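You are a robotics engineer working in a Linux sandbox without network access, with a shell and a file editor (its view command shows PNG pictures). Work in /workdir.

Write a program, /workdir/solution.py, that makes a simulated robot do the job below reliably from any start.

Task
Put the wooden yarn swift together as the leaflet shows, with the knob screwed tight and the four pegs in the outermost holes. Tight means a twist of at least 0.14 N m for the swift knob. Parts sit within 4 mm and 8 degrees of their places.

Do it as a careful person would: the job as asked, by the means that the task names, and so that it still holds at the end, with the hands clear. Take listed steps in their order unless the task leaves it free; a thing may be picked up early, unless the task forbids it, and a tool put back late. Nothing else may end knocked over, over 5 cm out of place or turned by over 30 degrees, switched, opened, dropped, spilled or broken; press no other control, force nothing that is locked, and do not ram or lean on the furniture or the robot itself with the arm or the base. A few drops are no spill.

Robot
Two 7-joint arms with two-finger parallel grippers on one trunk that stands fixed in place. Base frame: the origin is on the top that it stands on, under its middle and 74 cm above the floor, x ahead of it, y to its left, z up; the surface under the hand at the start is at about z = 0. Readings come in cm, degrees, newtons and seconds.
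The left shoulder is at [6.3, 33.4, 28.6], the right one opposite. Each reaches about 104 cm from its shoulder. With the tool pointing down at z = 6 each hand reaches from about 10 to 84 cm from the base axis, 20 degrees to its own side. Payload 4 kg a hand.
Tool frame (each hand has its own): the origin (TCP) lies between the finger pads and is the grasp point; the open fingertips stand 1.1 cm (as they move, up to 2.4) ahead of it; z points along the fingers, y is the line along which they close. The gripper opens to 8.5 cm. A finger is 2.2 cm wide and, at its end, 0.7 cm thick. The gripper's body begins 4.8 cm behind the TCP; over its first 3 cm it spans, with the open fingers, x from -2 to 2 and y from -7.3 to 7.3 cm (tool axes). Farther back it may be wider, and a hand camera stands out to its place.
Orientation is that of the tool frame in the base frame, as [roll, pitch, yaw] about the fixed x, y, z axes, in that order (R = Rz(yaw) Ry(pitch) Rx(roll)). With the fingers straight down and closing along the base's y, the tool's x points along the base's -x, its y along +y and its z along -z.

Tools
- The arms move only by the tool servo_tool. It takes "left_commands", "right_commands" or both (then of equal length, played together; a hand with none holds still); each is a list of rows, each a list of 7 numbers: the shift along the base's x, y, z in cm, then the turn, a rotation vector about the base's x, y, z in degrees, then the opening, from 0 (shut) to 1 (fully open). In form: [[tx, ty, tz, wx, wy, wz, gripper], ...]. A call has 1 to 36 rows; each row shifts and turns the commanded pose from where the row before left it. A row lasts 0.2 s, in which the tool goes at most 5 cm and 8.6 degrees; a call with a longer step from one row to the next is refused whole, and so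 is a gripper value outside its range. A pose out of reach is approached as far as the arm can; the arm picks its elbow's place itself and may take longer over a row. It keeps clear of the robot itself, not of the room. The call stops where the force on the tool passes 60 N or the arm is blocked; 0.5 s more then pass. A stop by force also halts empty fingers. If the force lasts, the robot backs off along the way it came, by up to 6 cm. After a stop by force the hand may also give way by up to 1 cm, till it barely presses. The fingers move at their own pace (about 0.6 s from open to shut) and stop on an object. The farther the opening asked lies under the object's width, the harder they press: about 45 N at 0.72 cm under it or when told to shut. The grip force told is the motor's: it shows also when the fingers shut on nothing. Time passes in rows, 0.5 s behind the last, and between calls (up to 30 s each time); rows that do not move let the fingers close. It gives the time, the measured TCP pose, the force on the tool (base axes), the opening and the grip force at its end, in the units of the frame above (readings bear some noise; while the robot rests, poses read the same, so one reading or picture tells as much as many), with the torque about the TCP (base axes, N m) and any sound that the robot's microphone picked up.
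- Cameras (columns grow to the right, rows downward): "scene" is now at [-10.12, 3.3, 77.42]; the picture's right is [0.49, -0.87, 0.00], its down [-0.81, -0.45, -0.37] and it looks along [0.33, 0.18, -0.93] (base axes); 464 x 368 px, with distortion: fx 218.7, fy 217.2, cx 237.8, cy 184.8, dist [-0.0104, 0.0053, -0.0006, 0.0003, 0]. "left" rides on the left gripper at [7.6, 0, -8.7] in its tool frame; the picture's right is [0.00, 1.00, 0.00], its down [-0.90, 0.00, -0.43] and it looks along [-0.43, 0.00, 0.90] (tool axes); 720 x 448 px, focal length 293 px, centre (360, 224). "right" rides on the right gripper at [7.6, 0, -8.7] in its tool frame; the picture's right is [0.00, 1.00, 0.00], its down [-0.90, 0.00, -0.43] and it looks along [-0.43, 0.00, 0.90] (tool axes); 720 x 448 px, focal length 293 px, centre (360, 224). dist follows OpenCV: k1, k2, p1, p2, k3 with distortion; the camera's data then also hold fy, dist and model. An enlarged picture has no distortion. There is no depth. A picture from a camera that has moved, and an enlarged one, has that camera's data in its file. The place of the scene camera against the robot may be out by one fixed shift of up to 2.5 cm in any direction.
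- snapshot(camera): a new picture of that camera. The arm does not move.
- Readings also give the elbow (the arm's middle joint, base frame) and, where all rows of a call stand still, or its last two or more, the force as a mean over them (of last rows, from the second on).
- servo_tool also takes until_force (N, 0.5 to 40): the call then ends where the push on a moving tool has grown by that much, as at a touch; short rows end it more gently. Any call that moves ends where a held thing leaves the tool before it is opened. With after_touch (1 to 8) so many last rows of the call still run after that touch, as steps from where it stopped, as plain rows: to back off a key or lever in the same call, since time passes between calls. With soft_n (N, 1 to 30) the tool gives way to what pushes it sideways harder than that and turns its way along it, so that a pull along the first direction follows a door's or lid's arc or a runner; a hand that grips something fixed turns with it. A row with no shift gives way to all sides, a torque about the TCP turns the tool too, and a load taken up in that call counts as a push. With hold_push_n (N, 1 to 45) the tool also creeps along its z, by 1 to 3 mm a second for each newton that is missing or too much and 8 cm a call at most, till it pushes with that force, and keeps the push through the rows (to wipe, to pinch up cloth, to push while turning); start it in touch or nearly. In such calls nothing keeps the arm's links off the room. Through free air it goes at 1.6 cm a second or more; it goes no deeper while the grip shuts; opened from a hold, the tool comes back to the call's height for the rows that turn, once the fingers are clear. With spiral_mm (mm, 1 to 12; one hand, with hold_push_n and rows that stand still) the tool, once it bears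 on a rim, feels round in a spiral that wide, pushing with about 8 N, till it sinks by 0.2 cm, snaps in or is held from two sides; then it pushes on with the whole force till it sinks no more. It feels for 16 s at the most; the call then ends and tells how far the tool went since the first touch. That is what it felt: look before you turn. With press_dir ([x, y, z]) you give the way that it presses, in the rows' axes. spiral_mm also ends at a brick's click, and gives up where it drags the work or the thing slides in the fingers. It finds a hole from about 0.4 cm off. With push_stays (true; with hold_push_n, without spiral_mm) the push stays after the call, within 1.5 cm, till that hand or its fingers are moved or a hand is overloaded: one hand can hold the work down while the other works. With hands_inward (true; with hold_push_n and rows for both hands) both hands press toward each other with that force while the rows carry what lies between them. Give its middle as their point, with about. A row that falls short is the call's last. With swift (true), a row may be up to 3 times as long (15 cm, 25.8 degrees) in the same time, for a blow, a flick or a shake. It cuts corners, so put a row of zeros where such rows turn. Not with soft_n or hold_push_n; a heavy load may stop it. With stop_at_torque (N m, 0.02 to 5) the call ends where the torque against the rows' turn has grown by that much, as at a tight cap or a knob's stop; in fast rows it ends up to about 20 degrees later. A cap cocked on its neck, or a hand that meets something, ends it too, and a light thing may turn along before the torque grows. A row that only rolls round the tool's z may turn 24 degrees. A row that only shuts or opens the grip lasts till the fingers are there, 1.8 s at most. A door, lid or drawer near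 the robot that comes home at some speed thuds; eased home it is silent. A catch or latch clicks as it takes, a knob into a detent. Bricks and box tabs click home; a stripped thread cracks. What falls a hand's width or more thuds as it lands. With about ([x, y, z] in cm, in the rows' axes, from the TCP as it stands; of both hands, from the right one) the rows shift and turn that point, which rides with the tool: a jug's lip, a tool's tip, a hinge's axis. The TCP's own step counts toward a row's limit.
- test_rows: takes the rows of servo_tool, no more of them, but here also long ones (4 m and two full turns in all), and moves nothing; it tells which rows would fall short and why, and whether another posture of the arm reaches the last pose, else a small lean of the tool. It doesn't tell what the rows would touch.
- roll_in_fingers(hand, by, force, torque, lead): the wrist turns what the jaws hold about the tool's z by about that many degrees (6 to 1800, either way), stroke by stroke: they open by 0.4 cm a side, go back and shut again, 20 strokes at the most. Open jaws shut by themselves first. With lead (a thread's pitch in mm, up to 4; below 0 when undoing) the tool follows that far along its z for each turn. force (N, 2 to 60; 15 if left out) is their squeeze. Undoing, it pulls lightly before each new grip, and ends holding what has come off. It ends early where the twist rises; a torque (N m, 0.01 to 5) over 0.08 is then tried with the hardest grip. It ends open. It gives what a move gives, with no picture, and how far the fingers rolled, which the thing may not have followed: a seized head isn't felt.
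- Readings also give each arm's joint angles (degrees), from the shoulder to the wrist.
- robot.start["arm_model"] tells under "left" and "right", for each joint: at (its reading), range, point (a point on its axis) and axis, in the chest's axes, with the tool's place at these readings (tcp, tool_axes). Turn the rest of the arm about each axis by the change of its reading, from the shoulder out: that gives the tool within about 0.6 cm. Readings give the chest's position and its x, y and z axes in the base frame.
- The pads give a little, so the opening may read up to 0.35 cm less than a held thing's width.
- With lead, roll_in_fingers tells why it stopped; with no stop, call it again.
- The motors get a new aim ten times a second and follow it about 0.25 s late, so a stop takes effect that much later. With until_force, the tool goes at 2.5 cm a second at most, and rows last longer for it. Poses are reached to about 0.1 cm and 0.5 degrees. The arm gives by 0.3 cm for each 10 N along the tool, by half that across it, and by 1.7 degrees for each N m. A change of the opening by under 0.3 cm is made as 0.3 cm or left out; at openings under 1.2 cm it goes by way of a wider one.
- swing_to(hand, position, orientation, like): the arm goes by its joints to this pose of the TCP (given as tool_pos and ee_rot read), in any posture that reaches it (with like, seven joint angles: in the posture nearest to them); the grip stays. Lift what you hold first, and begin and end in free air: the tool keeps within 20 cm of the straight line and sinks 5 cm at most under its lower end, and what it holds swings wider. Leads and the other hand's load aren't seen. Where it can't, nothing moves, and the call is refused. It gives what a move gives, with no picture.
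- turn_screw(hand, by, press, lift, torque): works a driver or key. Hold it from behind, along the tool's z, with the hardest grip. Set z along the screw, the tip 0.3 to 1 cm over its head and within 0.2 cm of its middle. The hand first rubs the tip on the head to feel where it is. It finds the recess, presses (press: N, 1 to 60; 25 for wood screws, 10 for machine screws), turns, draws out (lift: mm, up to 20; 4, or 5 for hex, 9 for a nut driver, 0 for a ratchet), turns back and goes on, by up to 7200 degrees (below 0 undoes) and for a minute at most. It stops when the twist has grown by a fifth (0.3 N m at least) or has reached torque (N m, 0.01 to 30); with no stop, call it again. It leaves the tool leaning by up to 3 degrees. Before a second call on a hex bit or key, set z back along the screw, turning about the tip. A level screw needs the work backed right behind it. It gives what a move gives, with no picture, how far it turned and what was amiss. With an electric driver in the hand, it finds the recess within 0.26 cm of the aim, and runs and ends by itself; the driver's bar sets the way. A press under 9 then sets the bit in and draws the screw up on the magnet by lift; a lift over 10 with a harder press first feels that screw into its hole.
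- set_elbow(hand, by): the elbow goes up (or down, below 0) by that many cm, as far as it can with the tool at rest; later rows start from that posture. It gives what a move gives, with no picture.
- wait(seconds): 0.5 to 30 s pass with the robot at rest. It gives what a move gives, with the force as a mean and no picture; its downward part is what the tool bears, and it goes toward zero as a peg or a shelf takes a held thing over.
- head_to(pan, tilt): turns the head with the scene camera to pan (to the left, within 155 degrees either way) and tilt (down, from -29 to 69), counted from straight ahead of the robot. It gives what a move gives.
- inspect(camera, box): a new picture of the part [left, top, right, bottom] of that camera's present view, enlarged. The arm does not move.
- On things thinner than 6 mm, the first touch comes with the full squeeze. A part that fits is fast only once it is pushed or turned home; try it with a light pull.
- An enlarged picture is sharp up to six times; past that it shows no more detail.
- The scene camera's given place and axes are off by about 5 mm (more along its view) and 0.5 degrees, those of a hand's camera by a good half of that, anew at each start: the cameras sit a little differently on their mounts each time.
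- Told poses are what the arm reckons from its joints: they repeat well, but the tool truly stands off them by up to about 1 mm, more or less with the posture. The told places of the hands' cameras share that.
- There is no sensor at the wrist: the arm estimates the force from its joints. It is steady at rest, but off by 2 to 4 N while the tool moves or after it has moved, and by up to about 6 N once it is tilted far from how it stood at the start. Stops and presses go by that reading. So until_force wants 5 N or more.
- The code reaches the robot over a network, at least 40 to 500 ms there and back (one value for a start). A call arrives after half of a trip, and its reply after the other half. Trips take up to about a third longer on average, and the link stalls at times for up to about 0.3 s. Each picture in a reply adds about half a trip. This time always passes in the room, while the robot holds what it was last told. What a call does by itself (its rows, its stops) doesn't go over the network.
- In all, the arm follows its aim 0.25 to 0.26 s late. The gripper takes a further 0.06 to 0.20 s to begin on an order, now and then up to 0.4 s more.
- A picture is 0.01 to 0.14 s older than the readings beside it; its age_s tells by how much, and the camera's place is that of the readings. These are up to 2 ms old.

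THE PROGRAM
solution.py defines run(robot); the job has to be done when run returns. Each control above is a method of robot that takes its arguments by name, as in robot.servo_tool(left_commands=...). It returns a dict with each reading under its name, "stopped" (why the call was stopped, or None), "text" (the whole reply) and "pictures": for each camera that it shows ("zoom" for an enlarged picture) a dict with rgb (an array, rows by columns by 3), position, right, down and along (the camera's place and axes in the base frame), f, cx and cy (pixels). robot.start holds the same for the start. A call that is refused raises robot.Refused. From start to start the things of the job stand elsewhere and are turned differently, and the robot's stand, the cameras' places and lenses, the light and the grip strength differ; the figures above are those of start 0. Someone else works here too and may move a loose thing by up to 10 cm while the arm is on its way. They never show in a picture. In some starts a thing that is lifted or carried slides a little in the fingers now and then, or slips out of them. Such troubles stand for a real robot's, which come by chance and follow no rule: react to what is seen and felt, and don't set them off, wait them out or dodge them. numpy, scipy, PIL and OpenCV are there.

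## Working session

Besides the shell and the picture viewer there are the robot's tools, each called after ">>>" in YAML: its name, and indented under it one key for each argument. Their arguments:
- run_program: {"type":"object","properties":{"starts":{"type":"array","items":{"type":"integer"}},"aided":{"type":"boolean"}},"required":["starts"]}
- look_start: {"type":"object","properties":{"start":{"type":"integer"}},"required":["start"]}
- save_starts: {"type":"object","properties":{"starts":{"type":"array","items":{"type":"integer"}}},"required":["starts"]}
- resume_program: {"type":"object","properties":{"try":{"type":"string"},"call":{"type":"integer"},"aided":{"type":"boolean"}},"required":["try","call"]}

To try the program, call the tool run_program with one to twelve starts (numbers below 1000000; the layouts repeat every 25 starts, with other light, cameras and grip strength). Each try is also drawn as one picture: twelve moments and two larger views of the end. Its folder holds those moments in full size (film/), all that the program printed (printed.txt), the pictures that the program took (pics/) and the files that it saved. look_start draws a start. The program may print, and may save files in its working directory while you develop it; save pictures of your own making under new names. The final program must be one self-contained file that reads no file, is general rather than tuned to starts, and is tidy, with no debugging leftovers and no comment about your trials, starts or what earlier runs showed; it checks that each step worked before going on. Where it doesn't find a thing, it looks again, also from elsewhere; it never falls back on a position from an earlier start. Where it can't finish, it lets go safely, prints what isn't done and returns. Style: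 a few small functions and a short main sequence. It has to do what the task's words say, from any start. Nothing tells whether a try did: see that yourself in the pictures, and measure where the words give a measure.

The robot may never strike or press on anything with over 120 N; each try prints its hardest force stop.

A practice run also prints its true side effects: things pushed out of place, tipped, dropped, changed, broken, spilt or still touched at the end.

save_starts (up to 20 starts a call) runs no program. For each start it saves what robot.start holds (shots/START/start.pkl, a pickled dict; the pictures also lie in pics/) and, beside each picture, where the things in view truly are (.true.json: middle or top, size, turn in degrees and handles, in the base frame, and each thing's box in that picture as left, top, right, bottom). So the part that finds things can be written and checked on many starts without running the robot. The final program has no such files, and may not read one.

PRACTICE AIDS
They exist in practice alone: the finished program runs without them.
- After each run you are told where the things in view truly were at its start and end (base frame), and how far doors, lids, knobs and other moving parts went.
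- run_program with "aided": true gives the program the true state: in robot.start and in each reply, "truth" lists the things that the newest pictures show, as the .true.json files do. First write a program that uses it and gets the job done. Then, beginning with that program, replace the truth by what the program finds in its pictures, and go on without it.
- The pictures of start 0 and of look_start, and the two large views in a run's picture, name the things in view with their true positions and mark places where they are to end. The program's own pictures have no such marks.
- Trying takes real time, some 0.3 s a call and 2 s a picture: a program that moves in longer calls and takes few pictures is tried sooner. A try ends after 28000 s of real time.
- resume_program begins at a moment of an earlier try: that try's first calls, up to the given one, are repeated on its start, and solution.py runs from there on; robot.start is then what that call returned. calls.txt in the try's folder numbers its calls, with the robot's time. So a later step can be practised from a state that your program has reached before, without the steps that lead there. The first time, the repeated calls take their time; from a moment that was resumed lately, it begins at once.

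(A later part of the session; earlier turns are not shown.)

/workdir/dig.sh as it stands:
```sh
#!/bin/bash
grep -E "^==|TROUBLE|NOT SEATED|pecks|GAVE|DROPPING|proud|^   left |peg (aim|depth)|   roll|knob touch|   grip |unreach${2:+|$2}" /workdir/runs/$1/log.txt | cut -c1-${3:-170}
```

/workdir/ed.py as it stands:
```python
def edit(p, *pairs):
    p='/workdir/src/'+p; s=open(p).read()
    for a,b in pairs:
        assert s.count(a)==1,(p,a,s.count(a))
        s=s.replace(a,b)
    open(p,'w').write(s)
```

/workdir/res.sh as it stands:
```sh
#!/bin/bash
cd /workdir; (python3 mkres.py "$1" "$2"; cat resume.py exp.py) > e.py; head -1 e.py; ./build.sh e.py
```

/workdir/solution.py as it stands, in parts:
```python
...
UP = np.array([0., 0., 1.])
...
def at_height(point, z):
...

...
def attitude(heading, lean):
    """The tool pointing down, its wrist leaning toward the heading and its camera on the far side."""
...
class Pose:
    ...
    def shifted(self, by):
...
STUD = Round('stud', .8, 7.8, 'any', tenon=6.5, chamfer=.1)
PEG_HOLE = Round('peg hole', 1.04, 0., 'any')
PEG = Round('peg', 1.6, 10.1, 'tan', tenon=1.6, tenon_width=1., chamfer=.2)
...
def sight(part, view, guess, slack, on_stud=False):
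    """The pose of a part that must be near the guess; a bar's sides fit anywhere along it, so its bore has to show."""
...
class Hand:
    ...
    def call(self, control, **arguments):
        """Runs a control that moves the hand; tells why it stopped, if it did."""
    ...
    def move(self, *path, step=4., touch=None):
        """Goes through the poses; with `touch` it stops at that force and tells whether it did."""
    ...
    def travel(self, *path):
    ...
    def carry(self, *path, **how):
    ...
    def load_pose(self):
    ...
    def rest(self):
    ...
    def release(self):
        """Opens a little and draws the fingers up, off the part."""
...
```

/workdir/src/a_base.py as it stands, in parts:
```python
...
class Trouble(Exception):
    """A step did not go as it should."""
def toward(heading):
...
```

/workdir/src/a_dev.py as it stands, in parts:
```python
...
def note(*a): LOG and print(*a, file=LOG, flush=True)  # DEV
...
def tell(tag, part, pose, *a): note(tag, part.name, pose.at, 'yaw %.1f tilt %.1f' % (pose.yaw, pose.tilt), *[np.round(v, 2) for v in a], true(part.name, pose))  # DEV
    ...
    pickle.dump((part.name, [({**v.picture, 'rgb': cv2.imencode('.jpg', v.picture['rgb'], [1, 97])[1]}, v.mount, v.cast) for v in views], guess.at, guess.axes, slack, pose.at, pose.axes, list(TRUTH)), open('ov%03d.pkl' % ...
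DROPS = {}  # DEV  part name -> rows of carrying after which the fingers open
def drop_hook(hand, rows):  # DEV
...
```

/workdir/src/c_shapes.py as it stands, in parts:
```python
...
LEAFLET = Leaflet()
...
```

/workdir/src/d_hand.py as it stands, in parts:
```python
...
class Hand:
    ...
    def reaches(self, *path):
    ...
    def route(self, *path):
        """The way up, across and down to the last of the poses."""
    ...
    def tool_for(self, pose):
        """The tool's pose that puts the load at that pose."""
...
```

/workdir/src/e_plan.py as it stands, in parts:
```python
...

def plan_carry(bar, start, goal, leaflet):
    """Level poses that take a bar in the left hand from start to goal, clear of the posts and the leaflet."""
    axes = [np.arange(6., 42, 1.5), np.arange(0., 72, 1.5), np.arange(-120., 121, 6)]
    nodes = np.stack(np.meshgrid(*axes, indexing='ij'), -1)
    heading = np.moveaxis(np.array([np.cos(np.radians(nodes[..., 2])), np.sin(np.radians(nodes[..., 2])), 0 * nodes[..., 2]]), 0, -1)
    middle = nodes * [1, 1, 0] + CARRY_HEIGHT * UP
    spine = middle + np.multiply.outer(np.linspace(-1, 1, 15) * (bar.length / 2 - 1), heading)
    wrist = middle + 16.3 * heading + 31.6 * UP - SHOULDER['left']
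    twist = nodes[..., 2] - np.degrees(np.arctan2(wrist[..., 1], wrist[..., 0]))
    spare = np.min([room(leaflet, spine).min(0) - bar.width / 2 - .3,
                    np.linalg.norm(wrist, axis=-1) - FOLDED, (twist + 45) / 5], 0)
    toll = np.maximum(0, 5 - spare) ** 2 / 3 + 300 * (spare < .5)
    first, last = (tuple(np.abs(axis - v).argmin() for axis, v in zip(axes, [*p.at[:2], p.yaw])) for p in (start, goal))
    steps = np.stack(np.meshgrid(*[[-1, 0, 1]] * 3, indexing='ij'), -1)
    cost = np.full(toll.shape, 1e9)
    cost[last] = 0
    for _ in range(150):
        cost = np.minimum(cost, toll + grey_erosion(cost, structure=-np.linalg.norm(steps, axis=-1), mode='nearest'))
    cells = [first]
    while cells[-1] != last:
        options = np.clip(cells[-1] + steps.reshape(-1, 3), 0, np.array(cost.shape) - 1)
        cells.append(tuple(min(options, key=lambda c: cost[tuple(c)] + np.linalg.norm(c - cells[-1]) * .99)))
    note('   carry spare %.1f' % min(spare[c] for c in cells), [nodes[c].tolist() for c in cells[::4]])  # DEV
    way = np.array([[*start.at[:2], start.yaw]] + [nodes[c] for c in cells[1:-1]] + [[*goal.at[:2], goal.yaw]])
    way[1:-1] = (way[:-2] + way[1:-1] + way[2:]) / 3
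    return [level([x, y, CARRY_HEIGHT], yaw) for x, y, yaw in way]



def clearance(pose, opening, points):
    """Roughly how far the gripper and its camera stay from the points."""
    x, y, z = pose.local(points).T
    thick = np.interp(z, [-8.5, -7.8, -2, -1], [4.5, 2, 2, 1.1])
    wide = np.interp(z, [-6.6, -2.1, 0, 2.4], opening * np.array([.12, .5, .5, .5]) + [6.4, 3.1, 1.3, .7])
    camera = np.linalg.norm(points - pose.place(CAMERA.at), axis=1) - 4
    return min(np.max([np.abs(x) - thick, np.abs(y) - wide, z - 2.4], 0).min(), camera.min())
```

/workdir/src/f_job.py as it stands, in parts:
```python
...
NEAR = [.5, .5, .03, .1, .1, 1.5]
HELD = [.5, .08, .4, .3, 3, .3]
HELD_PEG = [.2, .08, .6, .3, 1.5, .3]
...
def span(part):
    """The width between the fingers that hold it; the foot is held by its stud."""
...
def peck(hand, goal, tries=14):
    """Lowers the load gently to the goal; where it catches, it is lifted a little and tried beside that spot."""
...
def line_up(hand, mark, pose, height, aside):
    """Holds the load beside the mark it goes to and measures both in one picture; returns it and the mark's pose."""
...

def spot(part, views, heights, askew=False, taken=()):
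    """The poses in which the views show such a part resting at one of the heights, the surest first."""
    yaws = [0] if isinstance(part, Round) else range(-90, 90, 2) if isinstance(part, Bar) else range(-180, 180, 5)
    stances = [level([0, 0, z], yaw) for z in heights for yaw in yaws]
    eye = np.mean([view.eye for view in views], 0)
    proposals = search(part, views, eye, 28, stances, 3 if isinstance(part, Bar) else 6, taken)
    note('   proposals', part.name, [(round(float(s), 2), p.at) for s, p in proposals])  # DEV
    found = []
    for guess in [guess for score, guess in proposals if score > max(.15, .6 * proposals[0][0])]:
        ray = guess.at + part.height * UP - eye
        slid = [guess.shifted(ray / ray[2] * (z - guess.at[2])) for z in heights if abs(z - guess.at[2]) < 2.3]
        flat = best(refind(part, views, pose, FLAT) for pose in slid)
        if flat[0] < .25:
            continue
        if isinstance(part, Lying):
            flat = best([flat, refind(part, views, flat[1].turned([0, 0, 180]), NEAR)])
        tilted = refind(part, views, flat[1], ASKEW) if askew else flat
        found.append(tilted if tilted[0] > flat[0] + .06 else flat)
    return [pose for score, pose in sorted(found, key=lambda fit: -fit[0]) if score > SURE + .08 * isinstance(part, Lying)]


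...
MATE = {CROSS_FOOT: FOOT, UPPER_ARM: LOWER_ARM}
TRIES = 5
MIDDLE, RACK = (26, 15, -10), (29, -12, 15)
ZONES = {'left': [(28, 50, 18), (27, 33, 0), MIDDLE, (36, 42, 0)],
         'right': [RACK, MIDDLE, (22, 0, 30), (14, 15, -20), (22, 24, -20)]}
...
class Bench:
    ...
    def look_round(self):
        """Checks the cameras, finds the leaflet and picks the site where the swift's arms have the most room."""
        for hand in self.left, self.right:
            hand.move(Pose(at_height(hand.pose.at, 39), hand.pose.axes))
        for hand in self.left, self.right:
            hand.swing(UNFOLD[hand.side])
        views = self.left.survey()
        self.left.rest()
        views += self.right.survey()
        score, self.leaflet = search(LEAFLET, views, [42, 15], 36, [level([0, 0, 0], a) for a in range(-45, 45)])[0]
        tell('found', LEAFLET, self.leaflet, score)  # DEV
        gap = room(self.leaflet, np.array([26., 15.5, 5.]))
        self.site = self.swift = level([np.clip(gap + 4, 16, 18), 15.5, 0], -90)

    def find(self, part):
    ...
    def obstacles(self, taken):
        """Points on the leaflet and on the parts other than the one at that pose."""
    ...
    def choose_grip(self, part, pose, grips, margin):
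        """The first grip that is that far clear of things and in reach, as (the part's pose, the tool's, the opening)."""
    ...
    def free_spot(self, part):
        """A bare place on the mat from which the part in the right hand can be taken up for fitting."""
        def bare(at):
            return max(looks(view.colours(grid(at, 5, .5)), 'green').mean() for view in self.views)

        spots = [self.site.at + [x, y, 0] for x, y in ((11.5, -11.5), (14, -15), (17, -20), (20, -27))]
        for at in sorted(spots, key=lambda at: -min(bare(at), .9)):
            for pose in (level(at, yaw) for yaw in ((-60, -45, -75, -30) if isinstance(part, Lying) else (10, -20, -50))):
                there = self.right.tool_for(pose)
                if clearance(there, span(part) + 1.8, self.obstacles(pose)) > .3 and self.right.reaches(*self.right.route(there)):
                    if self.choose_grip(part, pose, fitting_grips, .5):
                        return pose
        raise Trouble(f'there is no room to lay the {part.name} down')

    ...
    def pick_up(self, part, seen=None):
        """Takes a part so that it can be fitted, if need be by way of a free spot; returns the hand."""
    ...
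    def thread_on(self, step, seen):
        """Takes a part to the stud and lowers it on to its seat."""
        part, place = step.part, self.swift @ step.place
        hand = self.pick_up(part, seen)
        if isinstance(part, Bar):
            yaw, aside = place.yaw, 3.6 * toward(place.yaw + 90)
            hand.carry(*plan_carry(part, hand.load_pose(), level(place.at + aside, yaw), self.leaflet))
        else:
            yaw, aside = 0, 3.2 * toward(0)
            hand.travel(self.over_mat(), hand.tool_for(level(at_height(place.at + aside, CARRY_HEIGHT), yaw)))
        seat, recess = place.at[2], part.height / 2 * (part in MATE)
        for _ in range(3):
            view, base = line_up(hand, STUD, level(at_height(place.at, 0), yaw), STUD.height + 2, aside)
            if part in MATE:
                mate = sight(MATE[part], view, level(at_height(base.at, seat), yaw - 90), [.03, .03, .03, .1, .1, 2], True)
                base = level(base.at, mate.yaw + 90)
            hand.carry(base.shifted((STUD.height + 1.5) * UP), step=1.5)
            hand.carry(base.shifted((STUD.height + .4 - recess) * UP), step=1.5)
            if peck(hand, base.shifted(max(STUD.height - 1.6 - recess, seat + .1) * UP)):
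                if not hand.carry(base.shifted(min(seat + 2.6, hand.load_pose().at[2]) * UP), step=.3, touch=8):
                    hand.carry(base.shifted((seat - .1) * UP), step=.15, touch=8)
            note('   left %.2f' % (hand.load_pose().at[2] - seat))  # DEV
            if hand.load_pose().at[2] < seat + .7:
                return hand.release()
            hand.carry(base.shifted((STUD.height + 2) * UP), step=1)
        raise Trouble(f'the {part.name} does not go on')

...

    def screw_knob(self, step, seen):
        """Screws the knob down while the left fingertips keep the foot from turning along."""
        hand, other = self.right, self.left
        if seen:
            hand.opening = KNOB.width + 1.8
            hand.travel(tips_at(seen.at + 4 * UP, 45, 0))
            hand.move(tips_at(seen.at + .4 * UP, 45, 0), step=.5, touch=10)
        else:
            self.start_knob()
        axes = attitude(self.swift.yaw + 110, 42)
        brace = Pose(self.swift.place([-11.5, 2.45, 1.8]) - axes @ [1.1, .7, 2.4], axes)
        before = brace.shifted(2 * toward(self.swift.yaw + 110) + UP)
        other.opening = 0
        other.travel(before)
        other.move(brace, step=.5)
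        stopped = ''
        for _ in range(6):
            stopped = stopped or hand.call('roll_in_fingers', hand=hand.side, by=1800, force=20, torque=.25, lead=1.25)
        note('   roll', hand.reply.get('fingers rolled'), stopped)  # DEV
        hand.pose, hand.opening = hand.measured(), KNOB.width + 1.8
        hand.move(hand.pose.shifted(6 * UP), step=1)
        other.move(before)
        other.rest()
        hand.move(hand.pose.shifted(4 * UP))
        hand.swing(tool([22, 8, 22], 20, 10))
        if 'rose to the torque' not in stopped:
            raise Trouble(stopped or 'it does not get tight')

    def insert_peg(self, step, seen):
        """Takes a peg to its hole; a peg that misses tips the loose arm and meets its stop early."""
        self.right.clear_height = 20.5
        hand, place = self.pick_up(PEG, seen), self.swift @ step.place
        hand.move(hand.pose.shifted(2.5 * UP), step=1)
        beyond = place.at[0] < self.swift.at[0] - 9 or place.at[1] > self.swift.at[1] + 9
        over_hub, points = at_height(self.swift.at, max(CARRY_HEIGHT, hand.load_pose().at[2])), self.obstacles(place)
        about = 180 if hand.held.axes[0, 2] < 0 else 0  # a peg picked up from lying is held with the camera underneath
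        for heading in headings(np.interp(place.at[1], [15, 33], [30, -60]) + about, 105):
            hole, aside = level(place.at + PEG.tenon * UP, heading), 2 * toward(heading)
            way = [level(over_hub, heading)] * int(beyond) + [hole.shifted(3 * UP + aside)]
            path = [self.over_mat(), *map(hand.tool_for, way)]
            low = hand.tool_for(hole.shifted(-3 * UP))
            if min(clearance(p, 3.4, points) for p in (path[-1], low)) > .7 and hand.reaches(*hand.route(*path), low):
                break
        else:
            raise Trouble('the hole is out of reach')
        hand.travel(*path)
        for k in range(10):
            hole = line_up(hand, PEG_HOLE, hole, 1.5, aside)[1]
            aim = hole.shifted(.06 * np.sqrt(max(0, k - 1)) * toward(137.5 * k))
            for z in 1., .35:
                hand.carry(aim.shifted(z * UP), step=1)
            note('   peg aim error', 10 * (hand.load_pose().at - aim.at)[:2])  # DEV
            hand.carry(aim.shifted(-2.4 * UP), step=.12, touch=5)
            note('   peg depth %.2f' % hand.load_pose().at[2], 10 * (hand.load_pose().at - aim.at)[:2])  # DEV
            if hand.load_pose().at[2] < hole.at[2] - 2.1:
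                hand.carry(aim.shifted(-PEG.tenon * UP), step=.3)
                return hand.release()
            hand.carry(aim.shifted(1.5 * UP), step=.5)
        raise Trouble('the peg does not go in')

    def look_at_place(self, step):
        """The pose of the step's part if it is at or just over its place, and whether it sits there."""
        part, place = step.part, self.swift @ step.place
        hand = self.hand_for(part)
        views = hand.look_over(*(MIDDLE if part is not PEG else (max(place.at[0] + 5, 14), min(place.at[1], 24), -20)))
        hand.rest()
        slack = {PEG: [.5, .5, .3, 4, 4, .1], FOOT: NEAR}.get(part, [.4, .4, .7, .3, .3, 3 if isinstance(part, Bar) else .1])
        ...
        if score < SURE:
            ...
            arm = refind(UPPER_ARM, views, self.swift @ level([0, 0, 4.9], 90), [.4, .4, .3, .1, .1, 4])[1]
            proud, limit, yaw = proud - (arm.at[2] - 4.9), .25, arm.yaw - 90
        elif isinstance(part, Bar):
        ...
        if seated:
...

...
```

```bash
cd /workdir && grep -h "^found leaflet" runs/*/log.txt | cut -c1-90; python3 - <<'E'
from ed import edit
edit('a_dev.py',("DROPS = {}  # DEV  part name -> rows of carrying after which the fingers open","DROPS = {}  # part name -> rows of carrying after which the fingers open  # DEV"))
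edit('e_plan.py',
("""    heading = np.moveaxis(np.array([np.cos(np.radians(nodes[..., 2])), np.sin(np.radians(nodes[..., 2])), 0 * nodes[..., 2]]), 0, -1)
""","""    heading = np.array([toward(yaw) for yaw in axes[2]])
"""),
("""    spine = middle + np.multiply.outer(np.linspace(-1, 1, 15) * (bar.length / 2 - 1), heading)
""","""    spine = np.array([middle + along * heading for along in np.linspace(-1, 1, 15) * (bar.length / 2 - 1)])
"""),
("""    toll = np.maximum(0, 5 - spare) ** 2 / 3 + 300 * (spare < .5)
    first, last = (tuple(np.abs(axis - v).argmin() for axis, v in zip(axes, [*p.at[:2], p.yaw])) for p in (start, goal))
    steps = np.stack(np.meshgrid(*[[-1, 0, 1]] * 3, indexing='ij'), -1)
    cost = np.full(toll.shape, 1e9)
    cost[last] = 0
    for _ in range(150):
        cost = np.minimum(cost, toll + grey_erosion(cost, structure=-np.linalg.norm(steps, axis=-1), mode='nearest'))
    cells = [first]
    while cells[-1] != last:
        options = np.clip(cells[-1] + steps.reshape(-1, 3), 0, np.array(cost.shape) - 1)
        cells.append(tuple(min(options, key=lambda c: cost[tuple(c)] + np.linalg.norm(c - cells[-1]) * .99)))
""","""    ends = [tuple(np.abs(axis - v).argmin() for axis, v in zip(axes, [*p.at[:2], p.yaw])) for p in (start, goal)]
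    cells = cheapest_way(np.maximum(0, 5 - spare) ** 2 / 3 + 300 * (spare < .5), *ends)
"""),
("""def plan_carry(""","""def cheapest_way(toll, first, last):
    \"\"\"The cells of a 3-D grid, from the first to the last, whose tolls and steps add up to the least.\"\"\"
    steps = np.stack(np.meshgrid(*[[-1, 0, 1]] * 3, indexing='ij'), -1)
    cost = np.full(toll.shape, 1e9)
    cost[last] = 0
    for _ in range(150):
        cost = np.minimum(cost, toll + grey_erosion(cost, structure=-np.linalg.norm(steps, axis=-1), mode='nearest'))
    cells = [first]
    while cells[-1] != last:
        options = np.clip(cells[-1] + steps.reshape(-1, 3), 0, np.array(cost.shape) - 1)
        cells.append(tuple(min(options, key=lambda c: cost[tuple(c)] + np.linalg.norm(c - cells[-1]) * .99)))
    return cells


def plan_carry("""),
("""



def clearance""","""


def clearance"""))
edit('f_job.py',
("""        tell('found', LEAFLET, self.leaflet, score)  # DEV
""","""        tell('found', LEAFLET, self.leaflet, score)  # DEV
        if score < .15:
            raise Trouble('the leaflet is nowhere to be seen')
"""),
("""                there = self.right.tool_for(pose)
                if clearance(there, span(part) + 1.8, self.obstacles(pose)) > .3 and self.right.reaches(*self.right.route(there)):
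                    if self.choose_grip(part, pose, fitting_grips, .5):
                        return pose
""","""                there = hand.tool_for(pose)
                clear = clearance(there, span(part) + 1.8, self.obstacles(pose)) > .3
                if clear and hand.reaches(*hand.route(there)) and self.choose_grip(part, pose, fitting_grips, .5):
                    return pose
"""),
("""        spots = [self.site.at + [x, y, 0] for x, y in ((11.5, -11.5), (14, -15), (17, -20), (20, -27))]
        for at in sorted(spots, key=lambda at: -min(bare(at), .9)):
            for pose in (level(at, yaw) for yaw in ((-60, -45, -75, -30) if isinstance(part, Lying) else (10, -20, -50))):
""","""        hand, yaws = self.right, (-60, -45, -75, -30) if isinstance(part, Lying) else (10, -20, -50)
        spots = [self.site.at + [x, y, 0] for x, y in ((11.5, -11.5), (14, -15), (17, -20), (20, -27))]
        for at in sorted(spots, key=lambda at: -min(bare(at), .9)):
            for pose in (level(at, yaw) for yaw in yaws):
"""))
E
sed -n '/def thread_on/,/def look_at_place/p' src/f_job.py | wc -l
```

```text
found leaflet [43.4 11.8  0. ] yaw 13.0 tilt 0.0 0.55 | true [52.7, 13.7, 13.3] yaw -77.0 
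found leaflet [43.6 11.4  0. ] yaw 13.0 tilt 0.0 0.55 | true [52.7, 13.7, 13.3] yaw -77.0 
found leaflet [39.8 18.8  0. ] yaw -10.0 tilt 0.0 0.86 
found leaflet [39.8 18.8  0. ] yaw -10.0 tilt 0.0 0.88 
found leaflet [40.4 17.4  0. ] yaw -5.0 tilt 0.0 0.88 
found leaflet [40.6 17.8  0. ] yaw 2.0 tilt 0.0 0.88 
found leaflet [43.8 15.2  0. ] yaw -4.0 tilt 0.0 0.89 
found leaflet [43.8 15.2  0. ] yaw -4.0 tilt 0.0 0.88 
found leaflet [40.  16.2  0. ] yaw -16.0 tilt 0.0 0.87 
found leaflet [42.2 17.2  0. ] yaw 9.0 tilt 0.0 0.84 
found leaflet [44.4 11.4  0. ] yaw 11.0 tilt 0.0 0.89 
found leaflet [39.2 16.   0. ] yaw 5.0 tilt 0.0 0.87 
found leaflet [42.8 15.2  0. ] yaw 10.0 tilt 0.0 0.84 
102
```

```bash
cd /workdir && python3 - <<'E'
from ed import edit
edit('f_job.py',
("""def spot(part, views""","""def lower_on_stud(hand, base, seat):
    \"\"\"Lowers the load over the stud that stands on the base; tells whether it came down to the seat's height.\"\"\"
    recess = hand.load.height / 2 * (hand.load in MATE)
    for z in 1.5, .4 - recess:
        hand.carry(base.shifted((STUD.height + z) * UP), step=1.5)
    if peck(hand, base.shifted(max(STUD.height - 1.6 - recess, seat + .1) * UP)):
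        if not hand.carry(base.shifted(min(seat + 2.6, hand.load_pose().at[2]) * UP), step=.3, touch=8):
            hand.carry(base.shifted((seat - .1) * UP), step=.15, touch=8)
    note('   left %.2f' % (hand.load_pose().at[2] - seat))  # DEV
    return hand.load_pose().at[2] < seat + .7


def push_in_peg(hand, aim):
    \"\"\"Tells whether the peg went home at the aim; one that misses tips the loose arm and meets its stop early.\"\"\"
    for z in 1., .35:
        hand.carry(aim.shifted(z * UP), step=1)
    note('   peg aim error', 10 * (hand.load_pose().at - aim.at)[:2])  # DEV
    hand.carry(aim.shifted(-2.4 * UP), step=.12, touch=5)
    note('   peg depth %.2f' % hand.load_pose().at[2], 10 * (hand.load_pose().at - aim.at)[:2])  # DEV
    home = hand.load_pose().at[2] < aim.at[2] - 2.1
    hand.carry(aim.shifted((-PEG.tenon if home else 1.5) * UP), step=.3 if home else .5)
    return home


def spot(part, views"""),
("""        seat, recess = place.at[2], part.height / 2 * (part in MATE)
""",""),
("""                mate = sight(MATE[part], view, level(at_height(base.at, seat), yaw - 90), [.03, .03, .03, .1, .1, 2], True)
                base = level(base.at, mate.yaw + 90)
            hand.carry(base.shifted((STUD.height + 1.5) * UP), step=1.5)
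            hand.carry(base.shifted((STUD.height + .4 - recess) * UP), step=1.5)
            if peck(hand, base.shifted(max(STUD.height - 1.6 - recess, seat + .1) * UP)):
                if not hand.carry(base.shifted(min(seat + 2.6, hand.load_pose().at[2]) * UP), step=.3, touch=8):
                    hand.carry(base.shifted((seat - .1) * UP), step=.15, touch=8)
            note('   left %.2f' % (hand.load_pose().at[2] - seat))  # DEV
            if hand.load_pose().at[2] < seat + .7:
                return hand.release()
""","""                mate = sight(MATE[part], view, level(at_height(base.at, place.at[2]), yaw - 90), SWIVEL, on_stud=True)
                base = level(base.at, mate.yaw + 90)
            if lower_on_stud(hand, base, place.at[2]):
                return hand.release()
"""),
("""HELD = [.5""","""SWIVEL = [.03, .03, .03, .1, .1, 2]
HELD = [.5"""),
("""    def screw_knob(self, step, seen):
        \"\"\"Screws the knob down while the left fingertips keep the foot from turning along.\"\"\"
        hand, other = self.right, self.left
""","""    def brace_foot(self):
        \"\"\"Sets the shut left fingertips beside the foot to keep it from turning; returns the pose they came from.\"\"\"
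        axes = attitude(self.swift.yaw + 110, 42)
        brace = Pose(self.swift.place([-11.5, 2.45, 1.8]) - axes @ [1.1, .7, 2.4], axes)
        before = brace.shifted(2 * toward(self.swift.yaw + 110) + UP)
        self.left.opening = 0
        self.left.travel(before)
        self.left.move(brace, step=.5)
        return before

    def screw_knob(self, step, seen):
        \"\"\"Screws the knob down until the twist rises to the torque.\"\"\"
        hand = self.right
"""),
("""        axes = attitude(self.swift.yaw + 110, 42)
        brace = Pose(self.swift.place([-11.5, 2.45, 1.8]) - axes @ [1.1, .7, 2.4], axes)
        before = brace.shifted(2 * toward(self.swift.yaw + 110) + UP)
        other.opening = 0
        other.travel(before)
        other.move(brace, step=.5)
        stopped = ''
        for _ in range(6):
            stopped = stopped or hand.call('roll_in_fingers', hand=hand.side, by=1800, force=20, torque=.25, lead=1.25)
""","""        before, stopped = self.brace_foot(), ''
        for _ in range(6):
            stopped = stopped or hand.call('roll_in_fingers', hand=hand.side, by=1800, force=20, torque=TIGHT, lead=PITCH)
"""),
("""        other.move(before)
        other.rest()
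""","""        self.left.move(before)
        self.left.rest()
"""),
("TRIES = 5\n","TRIES = 5\nTIGHT, PITCH = .25, 1.25  # the knob's torque in N m and its thread in mm\n"),
("""    def insert_peg(self, step, seen):
        \"\"\"Takes a peg to its hole; a peg that misses tips the loose arm and meets its stop early.\"\"\"
        self.right.clear_height = 20.5
        hand, place = self.pick_up(PEG, seen), self.swift @ step.place
        hand.move(hand.pose.shifted(2.5 * UP), step=1)
        beyond =""","""    def bring_peg(self, place):
        \"\"\"Takes the held peg over its place at a heading that suits; returns the hole's pose at that heading.\"\"\"
        hand = self.right
        beyond ="""),
("""            hole, aside = level(place.at + PEG.tenon * UP, heading), 2 * toward(heading)
            way = [level(over_hub, heading)] * int(beyond) + [hole.shifted(3 * UP + aside)]
""","""            hole = level(place.at + PEG.tenon * UP, heading)
            way = [level(over_hub, heading)] * int(beyond) + [hole.shifted(3 * UP + 2 * toward(heading))]
"""),
("""                break
        else:
            raise Trouble('the hole is out of reach')
        hand.travel(*path)
        for k in range(10):
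            hole = line_up(hand, PEG_HOLE, hole, 1.5, aside)[1]
            aim = hole.shifted(.06 * np.sqrt(max(0, k - 1)) * toward(137.5 * k))
            for z in 1., .35:
                hand.carry(aim.shifted(z * UP), step=1)
            note('   peg aim error', 10 * (hand.load_pose().at - aim.at)[:2])  # DEV
            hand.carry(aim.shifted(-2.4 * UP), step=.12, touch=5)
            note('   peg depth %.2f' % hand.load_pose().at[2], 10 * (hand.load_pose().at - aim.at)[:2])  # DEV
            if hand.load_pose().at[2] < hole.at[2] - 2.1:
                hand.carry(aim.shifted(-PEG.tenon * UP), step=.3)
                return hand.release()
            hand.carry(aim.shifted(1.5 * UP), step=.5)
""","""                hand.travel(*path)
                return hole
        raise Trouble('the hole is out of reach')

    def insert_peg(self, step, seen):
        self.right.clear_height = 20.5
        hand = self.pick_up(PEG, seen)
        hand.move(hand.pose.shifted(2.5 * UP), step=1)
        hole = self.bring_peg(self.swift @ step.place)
        for k in range(10):
            hole = line_up(hand, PEG_HOLE, hole, 1.5, 2 * toward(hole.yaw))[1]
            if push_in_peg(hand, hole.shifted(.06 * np.sqrt(max(0, k - 1)) * toward(137.5 * k))):
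                return hand.release()
"""))
import re
s=open('build.sh').read()
s=re.sub(r"s=re.sub\(r'watch.*\n","",s)
open('build.sh','w').write(s)
E
cat build.sh; ./build.sh final; grep -nE "DEV|DROPS" solution.py; ./build.sh; python3 - <<'E'
import importlib.util, numpy as np, os
os.chdir('/tmp')
def load(p,n):
    import glob,types
    m=types.ModuleType(n); import sys; sys.modules[n]=m; m.NOLOG=1
    exec(''.join(open(f).read() for f in sorted(glob.glob(p+'/*.py'))),m.__dict__); return m
a,b=load('/workdir/src','na'),load('/workdir/src_old4','nb')
for m in a,b:
    w=m.plan_carry(m.LOWER_ARM,m.level([18.7,51,.8],1),m.level([21.6,15.5,4.9],-90),m.level([39.2,16,0],5))
    print(len(w),np.sum([p.at for p in w],0),sum(p.yaw for p in w))
E
```

```text
#!/bin/bash
cd /workdir
if [ "$1" = final ]; then cat src/*.py | grep -v '# DEV$' | cat -s | python3 -c "
import sys,re
s=sys.stdin.read()
s=re.sub(r'\n\n(?=(def |class |@dataclass|# -----))','\n\n\n',s)
print(s.rstrip())" > solution.py
else cat src/*.py $1 > solution.py; fi
python3 -m py_compile solution.py
25 [514.73 825.67 300.  ] -1094.6666666666667
25 [514.73 825.67 300.  ] -1094.6666666666667
```

>>> run_program:
  starts: [100,101,102,103]
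  aided: false

```text
start 100: the program ran to its end; ended at 845 s after 453 calls; force stops 0; side effects: none; picture: runs/039_start100/film.png
truly, at the start (base frame, cm): swift foot middle [15.5, 13.8, 3.9], turned -85.0 degrees; cross foot middle [19.3, 45.9, 1.9], turned -3.0 degrees; swift arm middle [19.7, 52.9, 1.7], turned -3.0 degrees; swift arm middle [20.1, 59.5, 1.7], turned -3.0 degrees; wooden collar middle [6.4, -12.1, 3.2], turned -91.0 degrees; nylon washer middle [7.2, -20.2, 3.2], turned -91.0 degrees; yarn peg middle [18.9, -12.4, 5.6], turned -91.0 degrees; yarn peg middle [24.4, -12.5, 5.6], turned -91.0 degrees; yarn peg middle [18.7, -20.4, 5.6], turned -91.0 degrees; yarn peg middle [24.2, -20.5, 5.6], turned -91.0 degrees; swift knob middle [12.9, -12.8, 3.0], turned -91.0 degrees; yarn swift leaflet middle [50.2, 13.5, 13.3], turned -83.0 degrees; peg rack board middle [14.8, -16.3, 1.5], turned -91.0 degrees
truly, at the end (base frame, cm): swift foot middle [17.5, 15.4, 3.9], turned -98.0 degrees; cross foot middle [17.5, 15.4, 1.1], turned -9.0 degrees; swift arm middle [17.5, 15.4, 5.8], turned -100.0 degrees; swift arm middle [17.5, 15.4, 5.8], turned -10.0 degrees; wooden collar middle [17.5, 15.4, 3.3], turned -152.0 degrees; yarn peg middle [14.5, -2.4, 10.1], turned -105.0 degrees; yarn peg middle [35.3, 12.4, 10.1], turned -106.0 degrees; yarn peg middle [20.6, 33.2, 10.1], turned 161.0 degrees; yarn peg middle [-0.3, 18.5, 10.1], turned -123.0 degrees; swift knob middle [17.5, 15.4, 7.7], turned -66.0 degrees; long parts board middle [19.7, 52.5, 0.4], turned -93.0 degrees; peg rack board middle [14.8, -16.3, 1.5], turned -91.0 degrees; yellow t-shirt middle [52.1, -42.2, -0.1], its own corners (two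 of the hem, then the upper outer ends) [[28.9, -25.9, 0.2], [28.9, -59.2, 0.2], [63.3, -60.4, -8.7], [63.6, -17.3, 0.3]], the middle of its top edge [72.4, -42.5, 0.2], 100% lying open
The swift is together.

start 101: the program ran to its end; ended at 837 s after 429 calls; force stops 0; side effects: none; picture: runs/039_start101/film.png
truly, at the start (base frame, cm): 
truly, at the end (base frame, cm): swift foot middle [18.0, 15.0, 3.9], turned -94.0 degrees; cross foot middle [18.0, 15.1, 1.1], turned -4.0 degrees; swift arm middle [18.0, 15.0, 5.8], turned -96.0 degrees; swift arm middle [18.0, 15.0, 5.8], turned -6.0 degrees; wooden collar middle [17.9, 15.0, 3.3], turned -146.0 degrees; yarn peg middle [19.9, 32.9, 10.1], turned 172.0 degrees; yarn peg middle [16.1, -2.9, 10.1], turned -98.0 degrees; yarn peg middle [35.9, 13.1, 10.1], turned -112.0 degrees; yarn peg middle [0.1, 17.0, 10.1], turned -111.0 degrees; swift knob middle [18.0, 15.0, 7.7], turned -50.0 degrees; long parts board middle [18.3, 52.2, 0.4], turned -89.0 degrees; peg rack board middle [17.0, -15.6, 1.5], turned -82.0 degrees; yellow t-shirt middle [52.1, -42.2, -0.1], its own corners (two of the hem, then the upper outer ends) [[28.9, -25.9, 0.2], [28.9, -59.2, 0.2], [63.3, -60.4, -8.7], [63.6, -17.3, 0.3]], the middle of its top edge [72.4, -42.5, 0.2], 100% lying open
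The swift is together.

start 102: the program ran to its end; ended at 834 s after 413 calls; force stops 0; side effects: none; picture: runs/039_start102/film.png
truly, at the start (base frame, cm): swift foot middle [17.0, 16.9, 3.9], turned -84.0 degrees; cross foot middle [19.3, 46.3, 1.9], turned -4.0 degrees; swift arm middle [19.8, 53.3, 1.7], turned -4.0 degrees; swift arm middle [20.2, 59.9, 1.7], turned -4.0 degrees; wooden collar middle [7.6, -12.9, 3.2], turned -87.0 degrees; nylon washer middle [9.0, -20.8, 3.2], turned -87.0 degrees; yarn peg middle [20.1, -12.3, 5.6], turned -87.0 degrees; yarn peg middle [25.6, -12.1, 5.6], turned -87.0 degrees; yarn peg middle [20.5, -20.3, 5.6], turned -87.0 degrees; yarn peg middle [26.0, -20.1, 5.6], turned -87.0 degrees; swift knob middle [14.2, -13.1, 3.0], turned -87.0 degrees; yarn swift leaflet middle [51.9, 18.3, 13.3], turned -85.0 degrees; long parts board middle [19.7, 52.9, 0.4], turned -94.0 degrees; peg rack board middle [16.3, -16.5, 1.5], turned -87.0 degrees; yellow t-shirt middle [52.1, -42.2, -0.1], its own corners (two of the hem, then the upper outer ends) [[28.9, -25.9, 0.2], [28.9, -59.2, 0.2], [63.3, -60.4, -8.7], [63.6, -17.3, 0.3]], the middle of its top edge [72.4, -42.5, 0.2], 100% lying open
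truly, at the end (base frame, cm): swift foot middle [17.9, 15.5, 3.9], turned -89.0 degrees; cross foot middle [17.9, 15.5, 1.1], turned 1.0 degrees; swift arm middle [17.9, 15.5, 5.8], turned -92.0 degrees; swift arm middle [17.9, 15.5, 5.8], turned -2.0 degrees; wooden collar middle [17.9, 15.5, 3.3], turned -132.0 degrees; yarn peg middle [17.4, -2.5, 10.1], turned -102.0 degrees; yarn peg middle [36.0, 14.9, 10.1], turned -104.0 degrees; yarn peg middle [18.5, 33.5, 10.1], turned -177.0 degrees; yarn peg middle [0.0, 16.0, 10.1], turned -106.0 degrees; swift knob middle [17.9, 15.5, 7.7], turned -52.0 degrees; long parts board middle [19.7, 52.9, 0.4], turned -94.0 degrees; peg rack board middle [16.3, -16.5, 1.5], turned -87.0 degrees; yellow t-shirt middle [52.1, -42.2, -0.1], its own corners (two of the hem, then the upper outer ends) [[28.9, -25.9, 0.2], [28.9, -59.2, 0.2], [63.3, -60.4, -8.7], [63.6, -17.3, 0.3]], the middle of its top edge [72.4, -42.5, 0.2], 100% lying open
The swift is together.

start 103: the program ran to its end; ended at 877 s after 433 calls; force stops 0; side effects: none; picture: runs/039_start103/film.png
truly, at the start (base frame, cm): swift foot middle [16.0, 13.0, 3.9], turned -92.0 degrees; cross foot middle [21.2, 45.7, 1.9], turned 11.0 degrees; swift arm middle [19.9, 52.6, 1.7], turned 11.0 degrees; swift arm middle [18.7, 59.1, 1.7], turned 11.0 degrees; wooden collar middle [6.3, -13.9, 3.2], turned -86.0 degrees; nylon washer middle [7.9, -21.8, 3.2], turned -86.0 degrees; yarn peg middle [18.8, -12.9, 5.6], turned -86.0 degrees; yarn peg middle [24.3, -12.5, 5.6], turned -86.0 degrees; yarn peg middle [19.4, -20.9, 5.6], turned -86.0 degrees; yarn peg middle [24.9, -20.5, 5.6], turned -86.0 degrees; swift knob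 middle [12.8, -13.9, 3.0], turned -86.0 degrees; yarn swift leaflet middle [52.6, 15.0, 13.3], turned -85.0 degrees; long parts board middle [20.0, 52.2, 0.4], turned -79.0 degrees; peg rack board middle [15.1, -17.2, 1.5], turned -86.0 degrees
truly, at the end (base frame, cm): swift foot middle [18.1, 14.9, 3.9], turned -91.0 degrees; cross foot middle [18.1, 14.9, 1.1], turned -1.0 degrees; swift arm middle [18.0, 14.9, 5.8], turned -93.0 degrees; swift arm middle [18.0, 14.9, 5.8], turned -3.0 degrees; wooden collar middle [18.1, 14.9, 3.3], turned -147.0 degrees; yarn peg middle [16.9, -3.1, 10.1], turned -101.0 degrees; yarn peg middle [36.0, 14.0, 10.1], turned -101.0 degrees; yarn peg middle [19.0, 32.9, 10.1], turned 169.0 degrees; yarn peg middle [0.1, 15.9, 10.1], turned -107.0 degrees; swift knob middle [18.1, 14.9, 7.7], turned -53.0 degrees; long parts board middle [20.0, 52.2, 0.4], turned -79.0 degrees; peg rack board middle [15.1, -17.2, 1.5], turned -86.0 degrees; yellow t-shirt middle [52.1, -42.2, -0.1], its own corners (two of the hem, then the upper outer ends) [[28.9, -25.9, 0.2], [28.9, -59.2, 0.2], [63.3, -60.4, -8.7], [63.6, -17.3, 0.3]], the middle of its top edge [72.4, -42.5, 0.2], 100% lying open
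The swift is together.
```

```bash
cd /workdir; for r in 100 101 102 103; do echo "--- $r"; ./dig.sh 039_start$r | grep -vE "^== |peg aim" | sed -E 's/   (grip|pecks|left|proud|peg depth|knob touch|roll) /\1 /; s/ (fitting|other)_grips/ \1/; s/heading //; s/lean //; s/the twist.*/OK/; s/ tilt / /' | tr '\n' ';' | sed 's/grip /\n/g'; echo; done
```

```text
--- 100

swift foot 45 0 fitting 0.5;proud -0.00 0.0;
cross foot -4 22 fitting 0.5;pecks 0;left -0.03;proud 0.05 0.0;
collar 45 37 fitting 0.5;pecks 2;left -0.07;proud 0.06 0.0;
washer 60 37 fitting 0.5;pecks 0;left -0.07;proud -0.15 0.0;
lower arm -3 22 fitting 0.5;pecks 1;left 0.29;proud 0.01 0.1;
upper arm -3 22 fitting 0.5;pecks 4;left -0.06;proud 0.20 0.0;
knob 10 15 other 0.5;
knob 10 0 fitting 0.5;knob touch [18.01 15.45  7.62];roll 373.0 OK;proud 0.27 0.0;NOT SEATED;roll 2.0 OK;proud 0.18 0.0;
peg 30 15 fitting 0.5;peg depth 4.29 [0.07 0.29];proud 0.01 0.2;
peg 45 15 fitting 0.5;peg depth 4.30 [0.06 0.34];proud -0.07 0.2;
peg 45 15 fitting 0.5;peg depth 4.30 [ 0.4 -0.5];proud -0.16 0.3;
peg 45 15 fitting 0.5;peg depth 4.26 [0.54 0.54];proud -0.04 0.2;proud -0.12 0.2;proud -0.10 0.1;proud -0.07 0.2;
--- 101

swift foot 45 0 fitting 0.5;proud 0.01 0.0;
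cross foot 1 22 fitting 0.5;pecks 3;left -0.04;proud 0.22 0.0;
collar 60 37 fitting 0.5;pecks 0;left 0.11;proud 0.30 0.0;
washer 60 37 fitting 0.5;pecks 1;left 0.00;proud 0.29 0.0;
lower arm 1 22 fitting 0.5;pecks 1;left -0.00;proud 0.03 0.1;
upper arm 1 22 fitting 0.5;pecks 4;left -0.03;proud 0.27 0.0;
knob 10 15 other 0.5;
knob 10 0 fitting 0.5;knob touch [18.16 15.24  7.62];roll 370.0 OK;proud -0.20 0.0;
peg 45 15 fitting 0.5;peg depth 4.28 [0.07 0.48];proud -0.01 0.3;
peg 45 15 fitting 0.5;peg depth 4.34 [0.3  0.24];proud -0.09 0.1;
peg 45 15 fitting 0.5;peg depth 4.25 [-0.8  0.5];proud -0.05 0.3;
peg 45 15 fitting 0.5;peg depth 4.34 [0.95 0.95];proud 0.02 0.3;proud -0.13 0.3;proud -0.11 0.2;proud -0.07 0.3;
--- 102

swift foot 45 0 fitting 0.5;proud 0.01 0.0;
cross foot -4 22 fitting 0.5;pecks 0;left -0.09;proud 0.12 0.0;
collar 45 37 fitting 0.5;pecks 0;left 0.08;proud 0.12 0.0;
washer 60 37 fitting 0.5;pecks 0;left -0.07;proud 0.19 0.0;
lower arm -4 22 fitting 0.5;pecks 1;left -0.00;proud 0.02 0.1;
upper arm -4 22 fitting 0.5;pecks 0;left -0.12;proud 0.26 0.0;
knob 10 15 other 0.5;
knob 10 0 fitting 0.5;knob touch [17.91 15.52  7.61];roll 373.0 OK;proud -0.19 0.0;
peg 30 15 fitting 0.5;peg depth 4.32 [-0.06  0.39];proud 0.11 0.3;
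peg 45 15 fitting 0.5;peg depth 4.35 [ 0.2  -0.25];proud -0.03 0.1;
peg 45 15 fitting 0.5;peg depth 4.33 [0.06 0.1 ];proud -0.06 0.2;
peg 45 15 fitting 0.5;peg depth 4.32 [0.35 0.44];proud 0.01 0.1;proud -0.03 0.1;proud -0.03 0.0;proud -0.02 0.2;
--- 103

swift foot 45 0 fitting 0.5;proud 0.01 0.0;
cross foot 11 22 fitting 0.5;pecks 0;left -0.03;proud 0.10 0.1;
collar 60 37 fitting 0.5;pecks 0;left 0.09;proud 0.18 0.0;
washer 60 37 fitting 0.5;pecks 5;left 0.01;proud 0.14 0.0;
lower arm 11 22 fitting 0.5;pecks 3;left -0.08;proud 0.01 0.1;
upper arm 11 22 fitting 0.5;pecks 0;left -0.04;proud 0.16 0.1;
knob 10 15 other 0.5;
knob 10 0 fitting 0.5;knob touch [18.09 15.39  7.6 ];roll 373.0 OK;proud -0.03 0.0;
peg 45 15 fitting 0.5;peg depth 5.24 [-0.17  0.22];peg depth 4.26 [0.34 0.7 ];proud -0.13 0.3;
peg 45 15 fitting 0.5;peg depth 4.25 [ 0.16 -0.12];proud -0.02 0.1;
peg 45 15 fitting 0.5;peg depth 4.32 [-0.21 -0.17];proud -0.01 0.3;
peg 45 15 fitting 0.5;peg depth 4.31 [-0.04  0.47];proud -0.05 0.3;proud -0.10 0.3;proud 0.06 0.3;proud -0.06 0.3;
```

View /workdir/runs/039_start100/film.png

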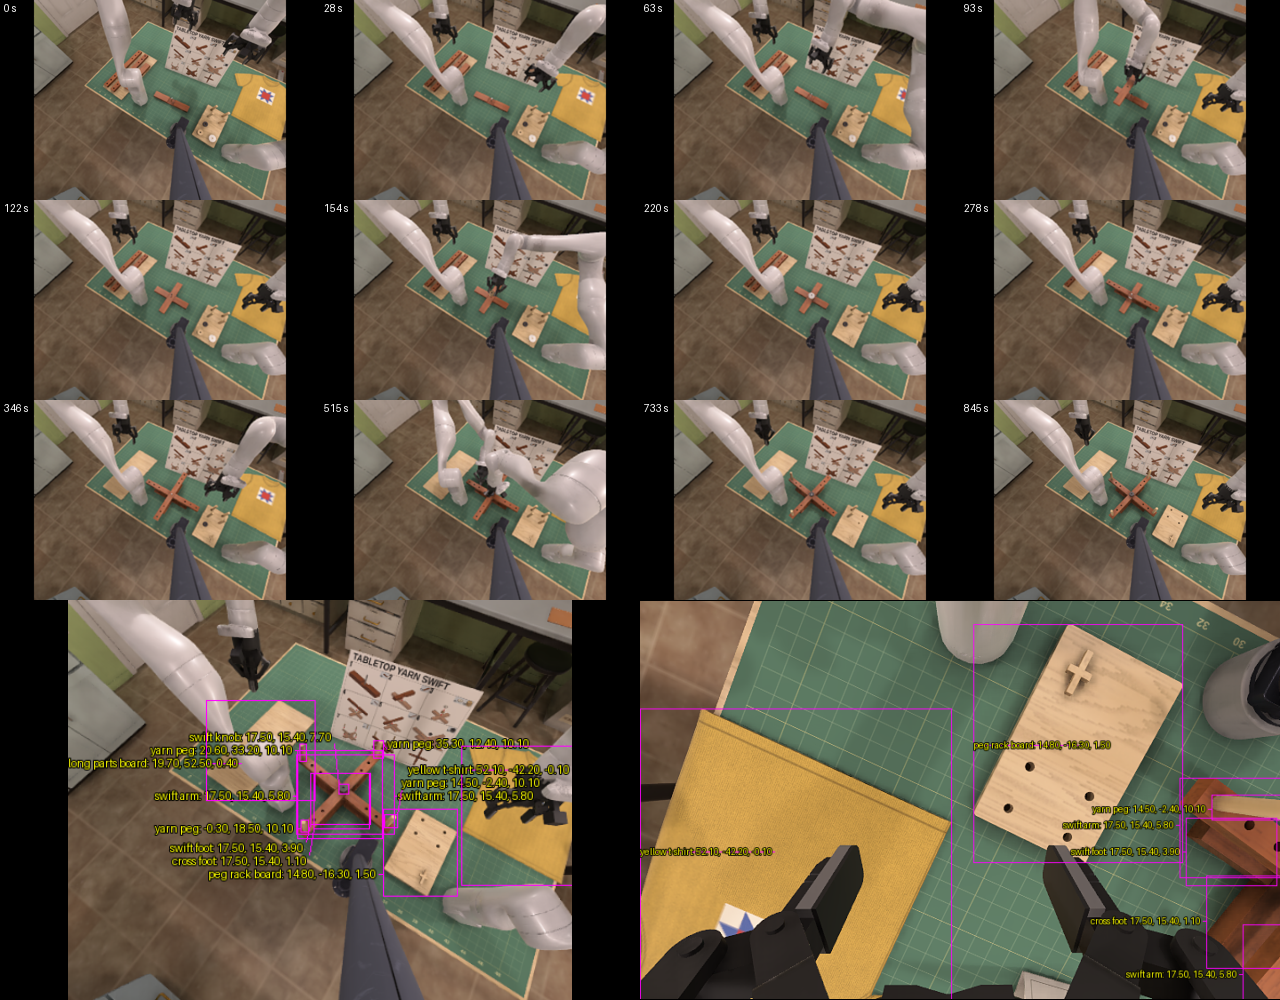

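```bash
cd /workdir && python3 - <<'E'
from ed import edit
edit('f_job.py',("proud - (arm.at[2] - 4.9), .25, arm.yaw - 90","proud - (arm.at[2] - 4.9), .4, arm.yaw - 90"))
E
./build.sh; cat > sm.sh <<'E'
#!/bin/bash
# compact digest of runs
for r in "$@"; do echo "--- $r"; ./dig.sh $r | grep -vE "^== |peg aim|unreach" | sed -E 's/   (grip|pecks|left|proud|peg depth|knob touch|roll) /\1 /; s/ fitting_grips 0.5//; s/_grips//; s/heading //; s/lean //; s/the twist.*/OK/; s/ tilt .*//; s/peg depth ([0-9.]+).*/d \1/; s/knob touch.* ([0-9.]+) *\]/t \1/; s/pecks /k/; s/left ([-0-9])/l\1/; s/proud /p/' | tr '\n' ' ' | sed 's/grip /| /g'; echo; done
E
chmod +x sm.sh
```

```text
(no output)
```

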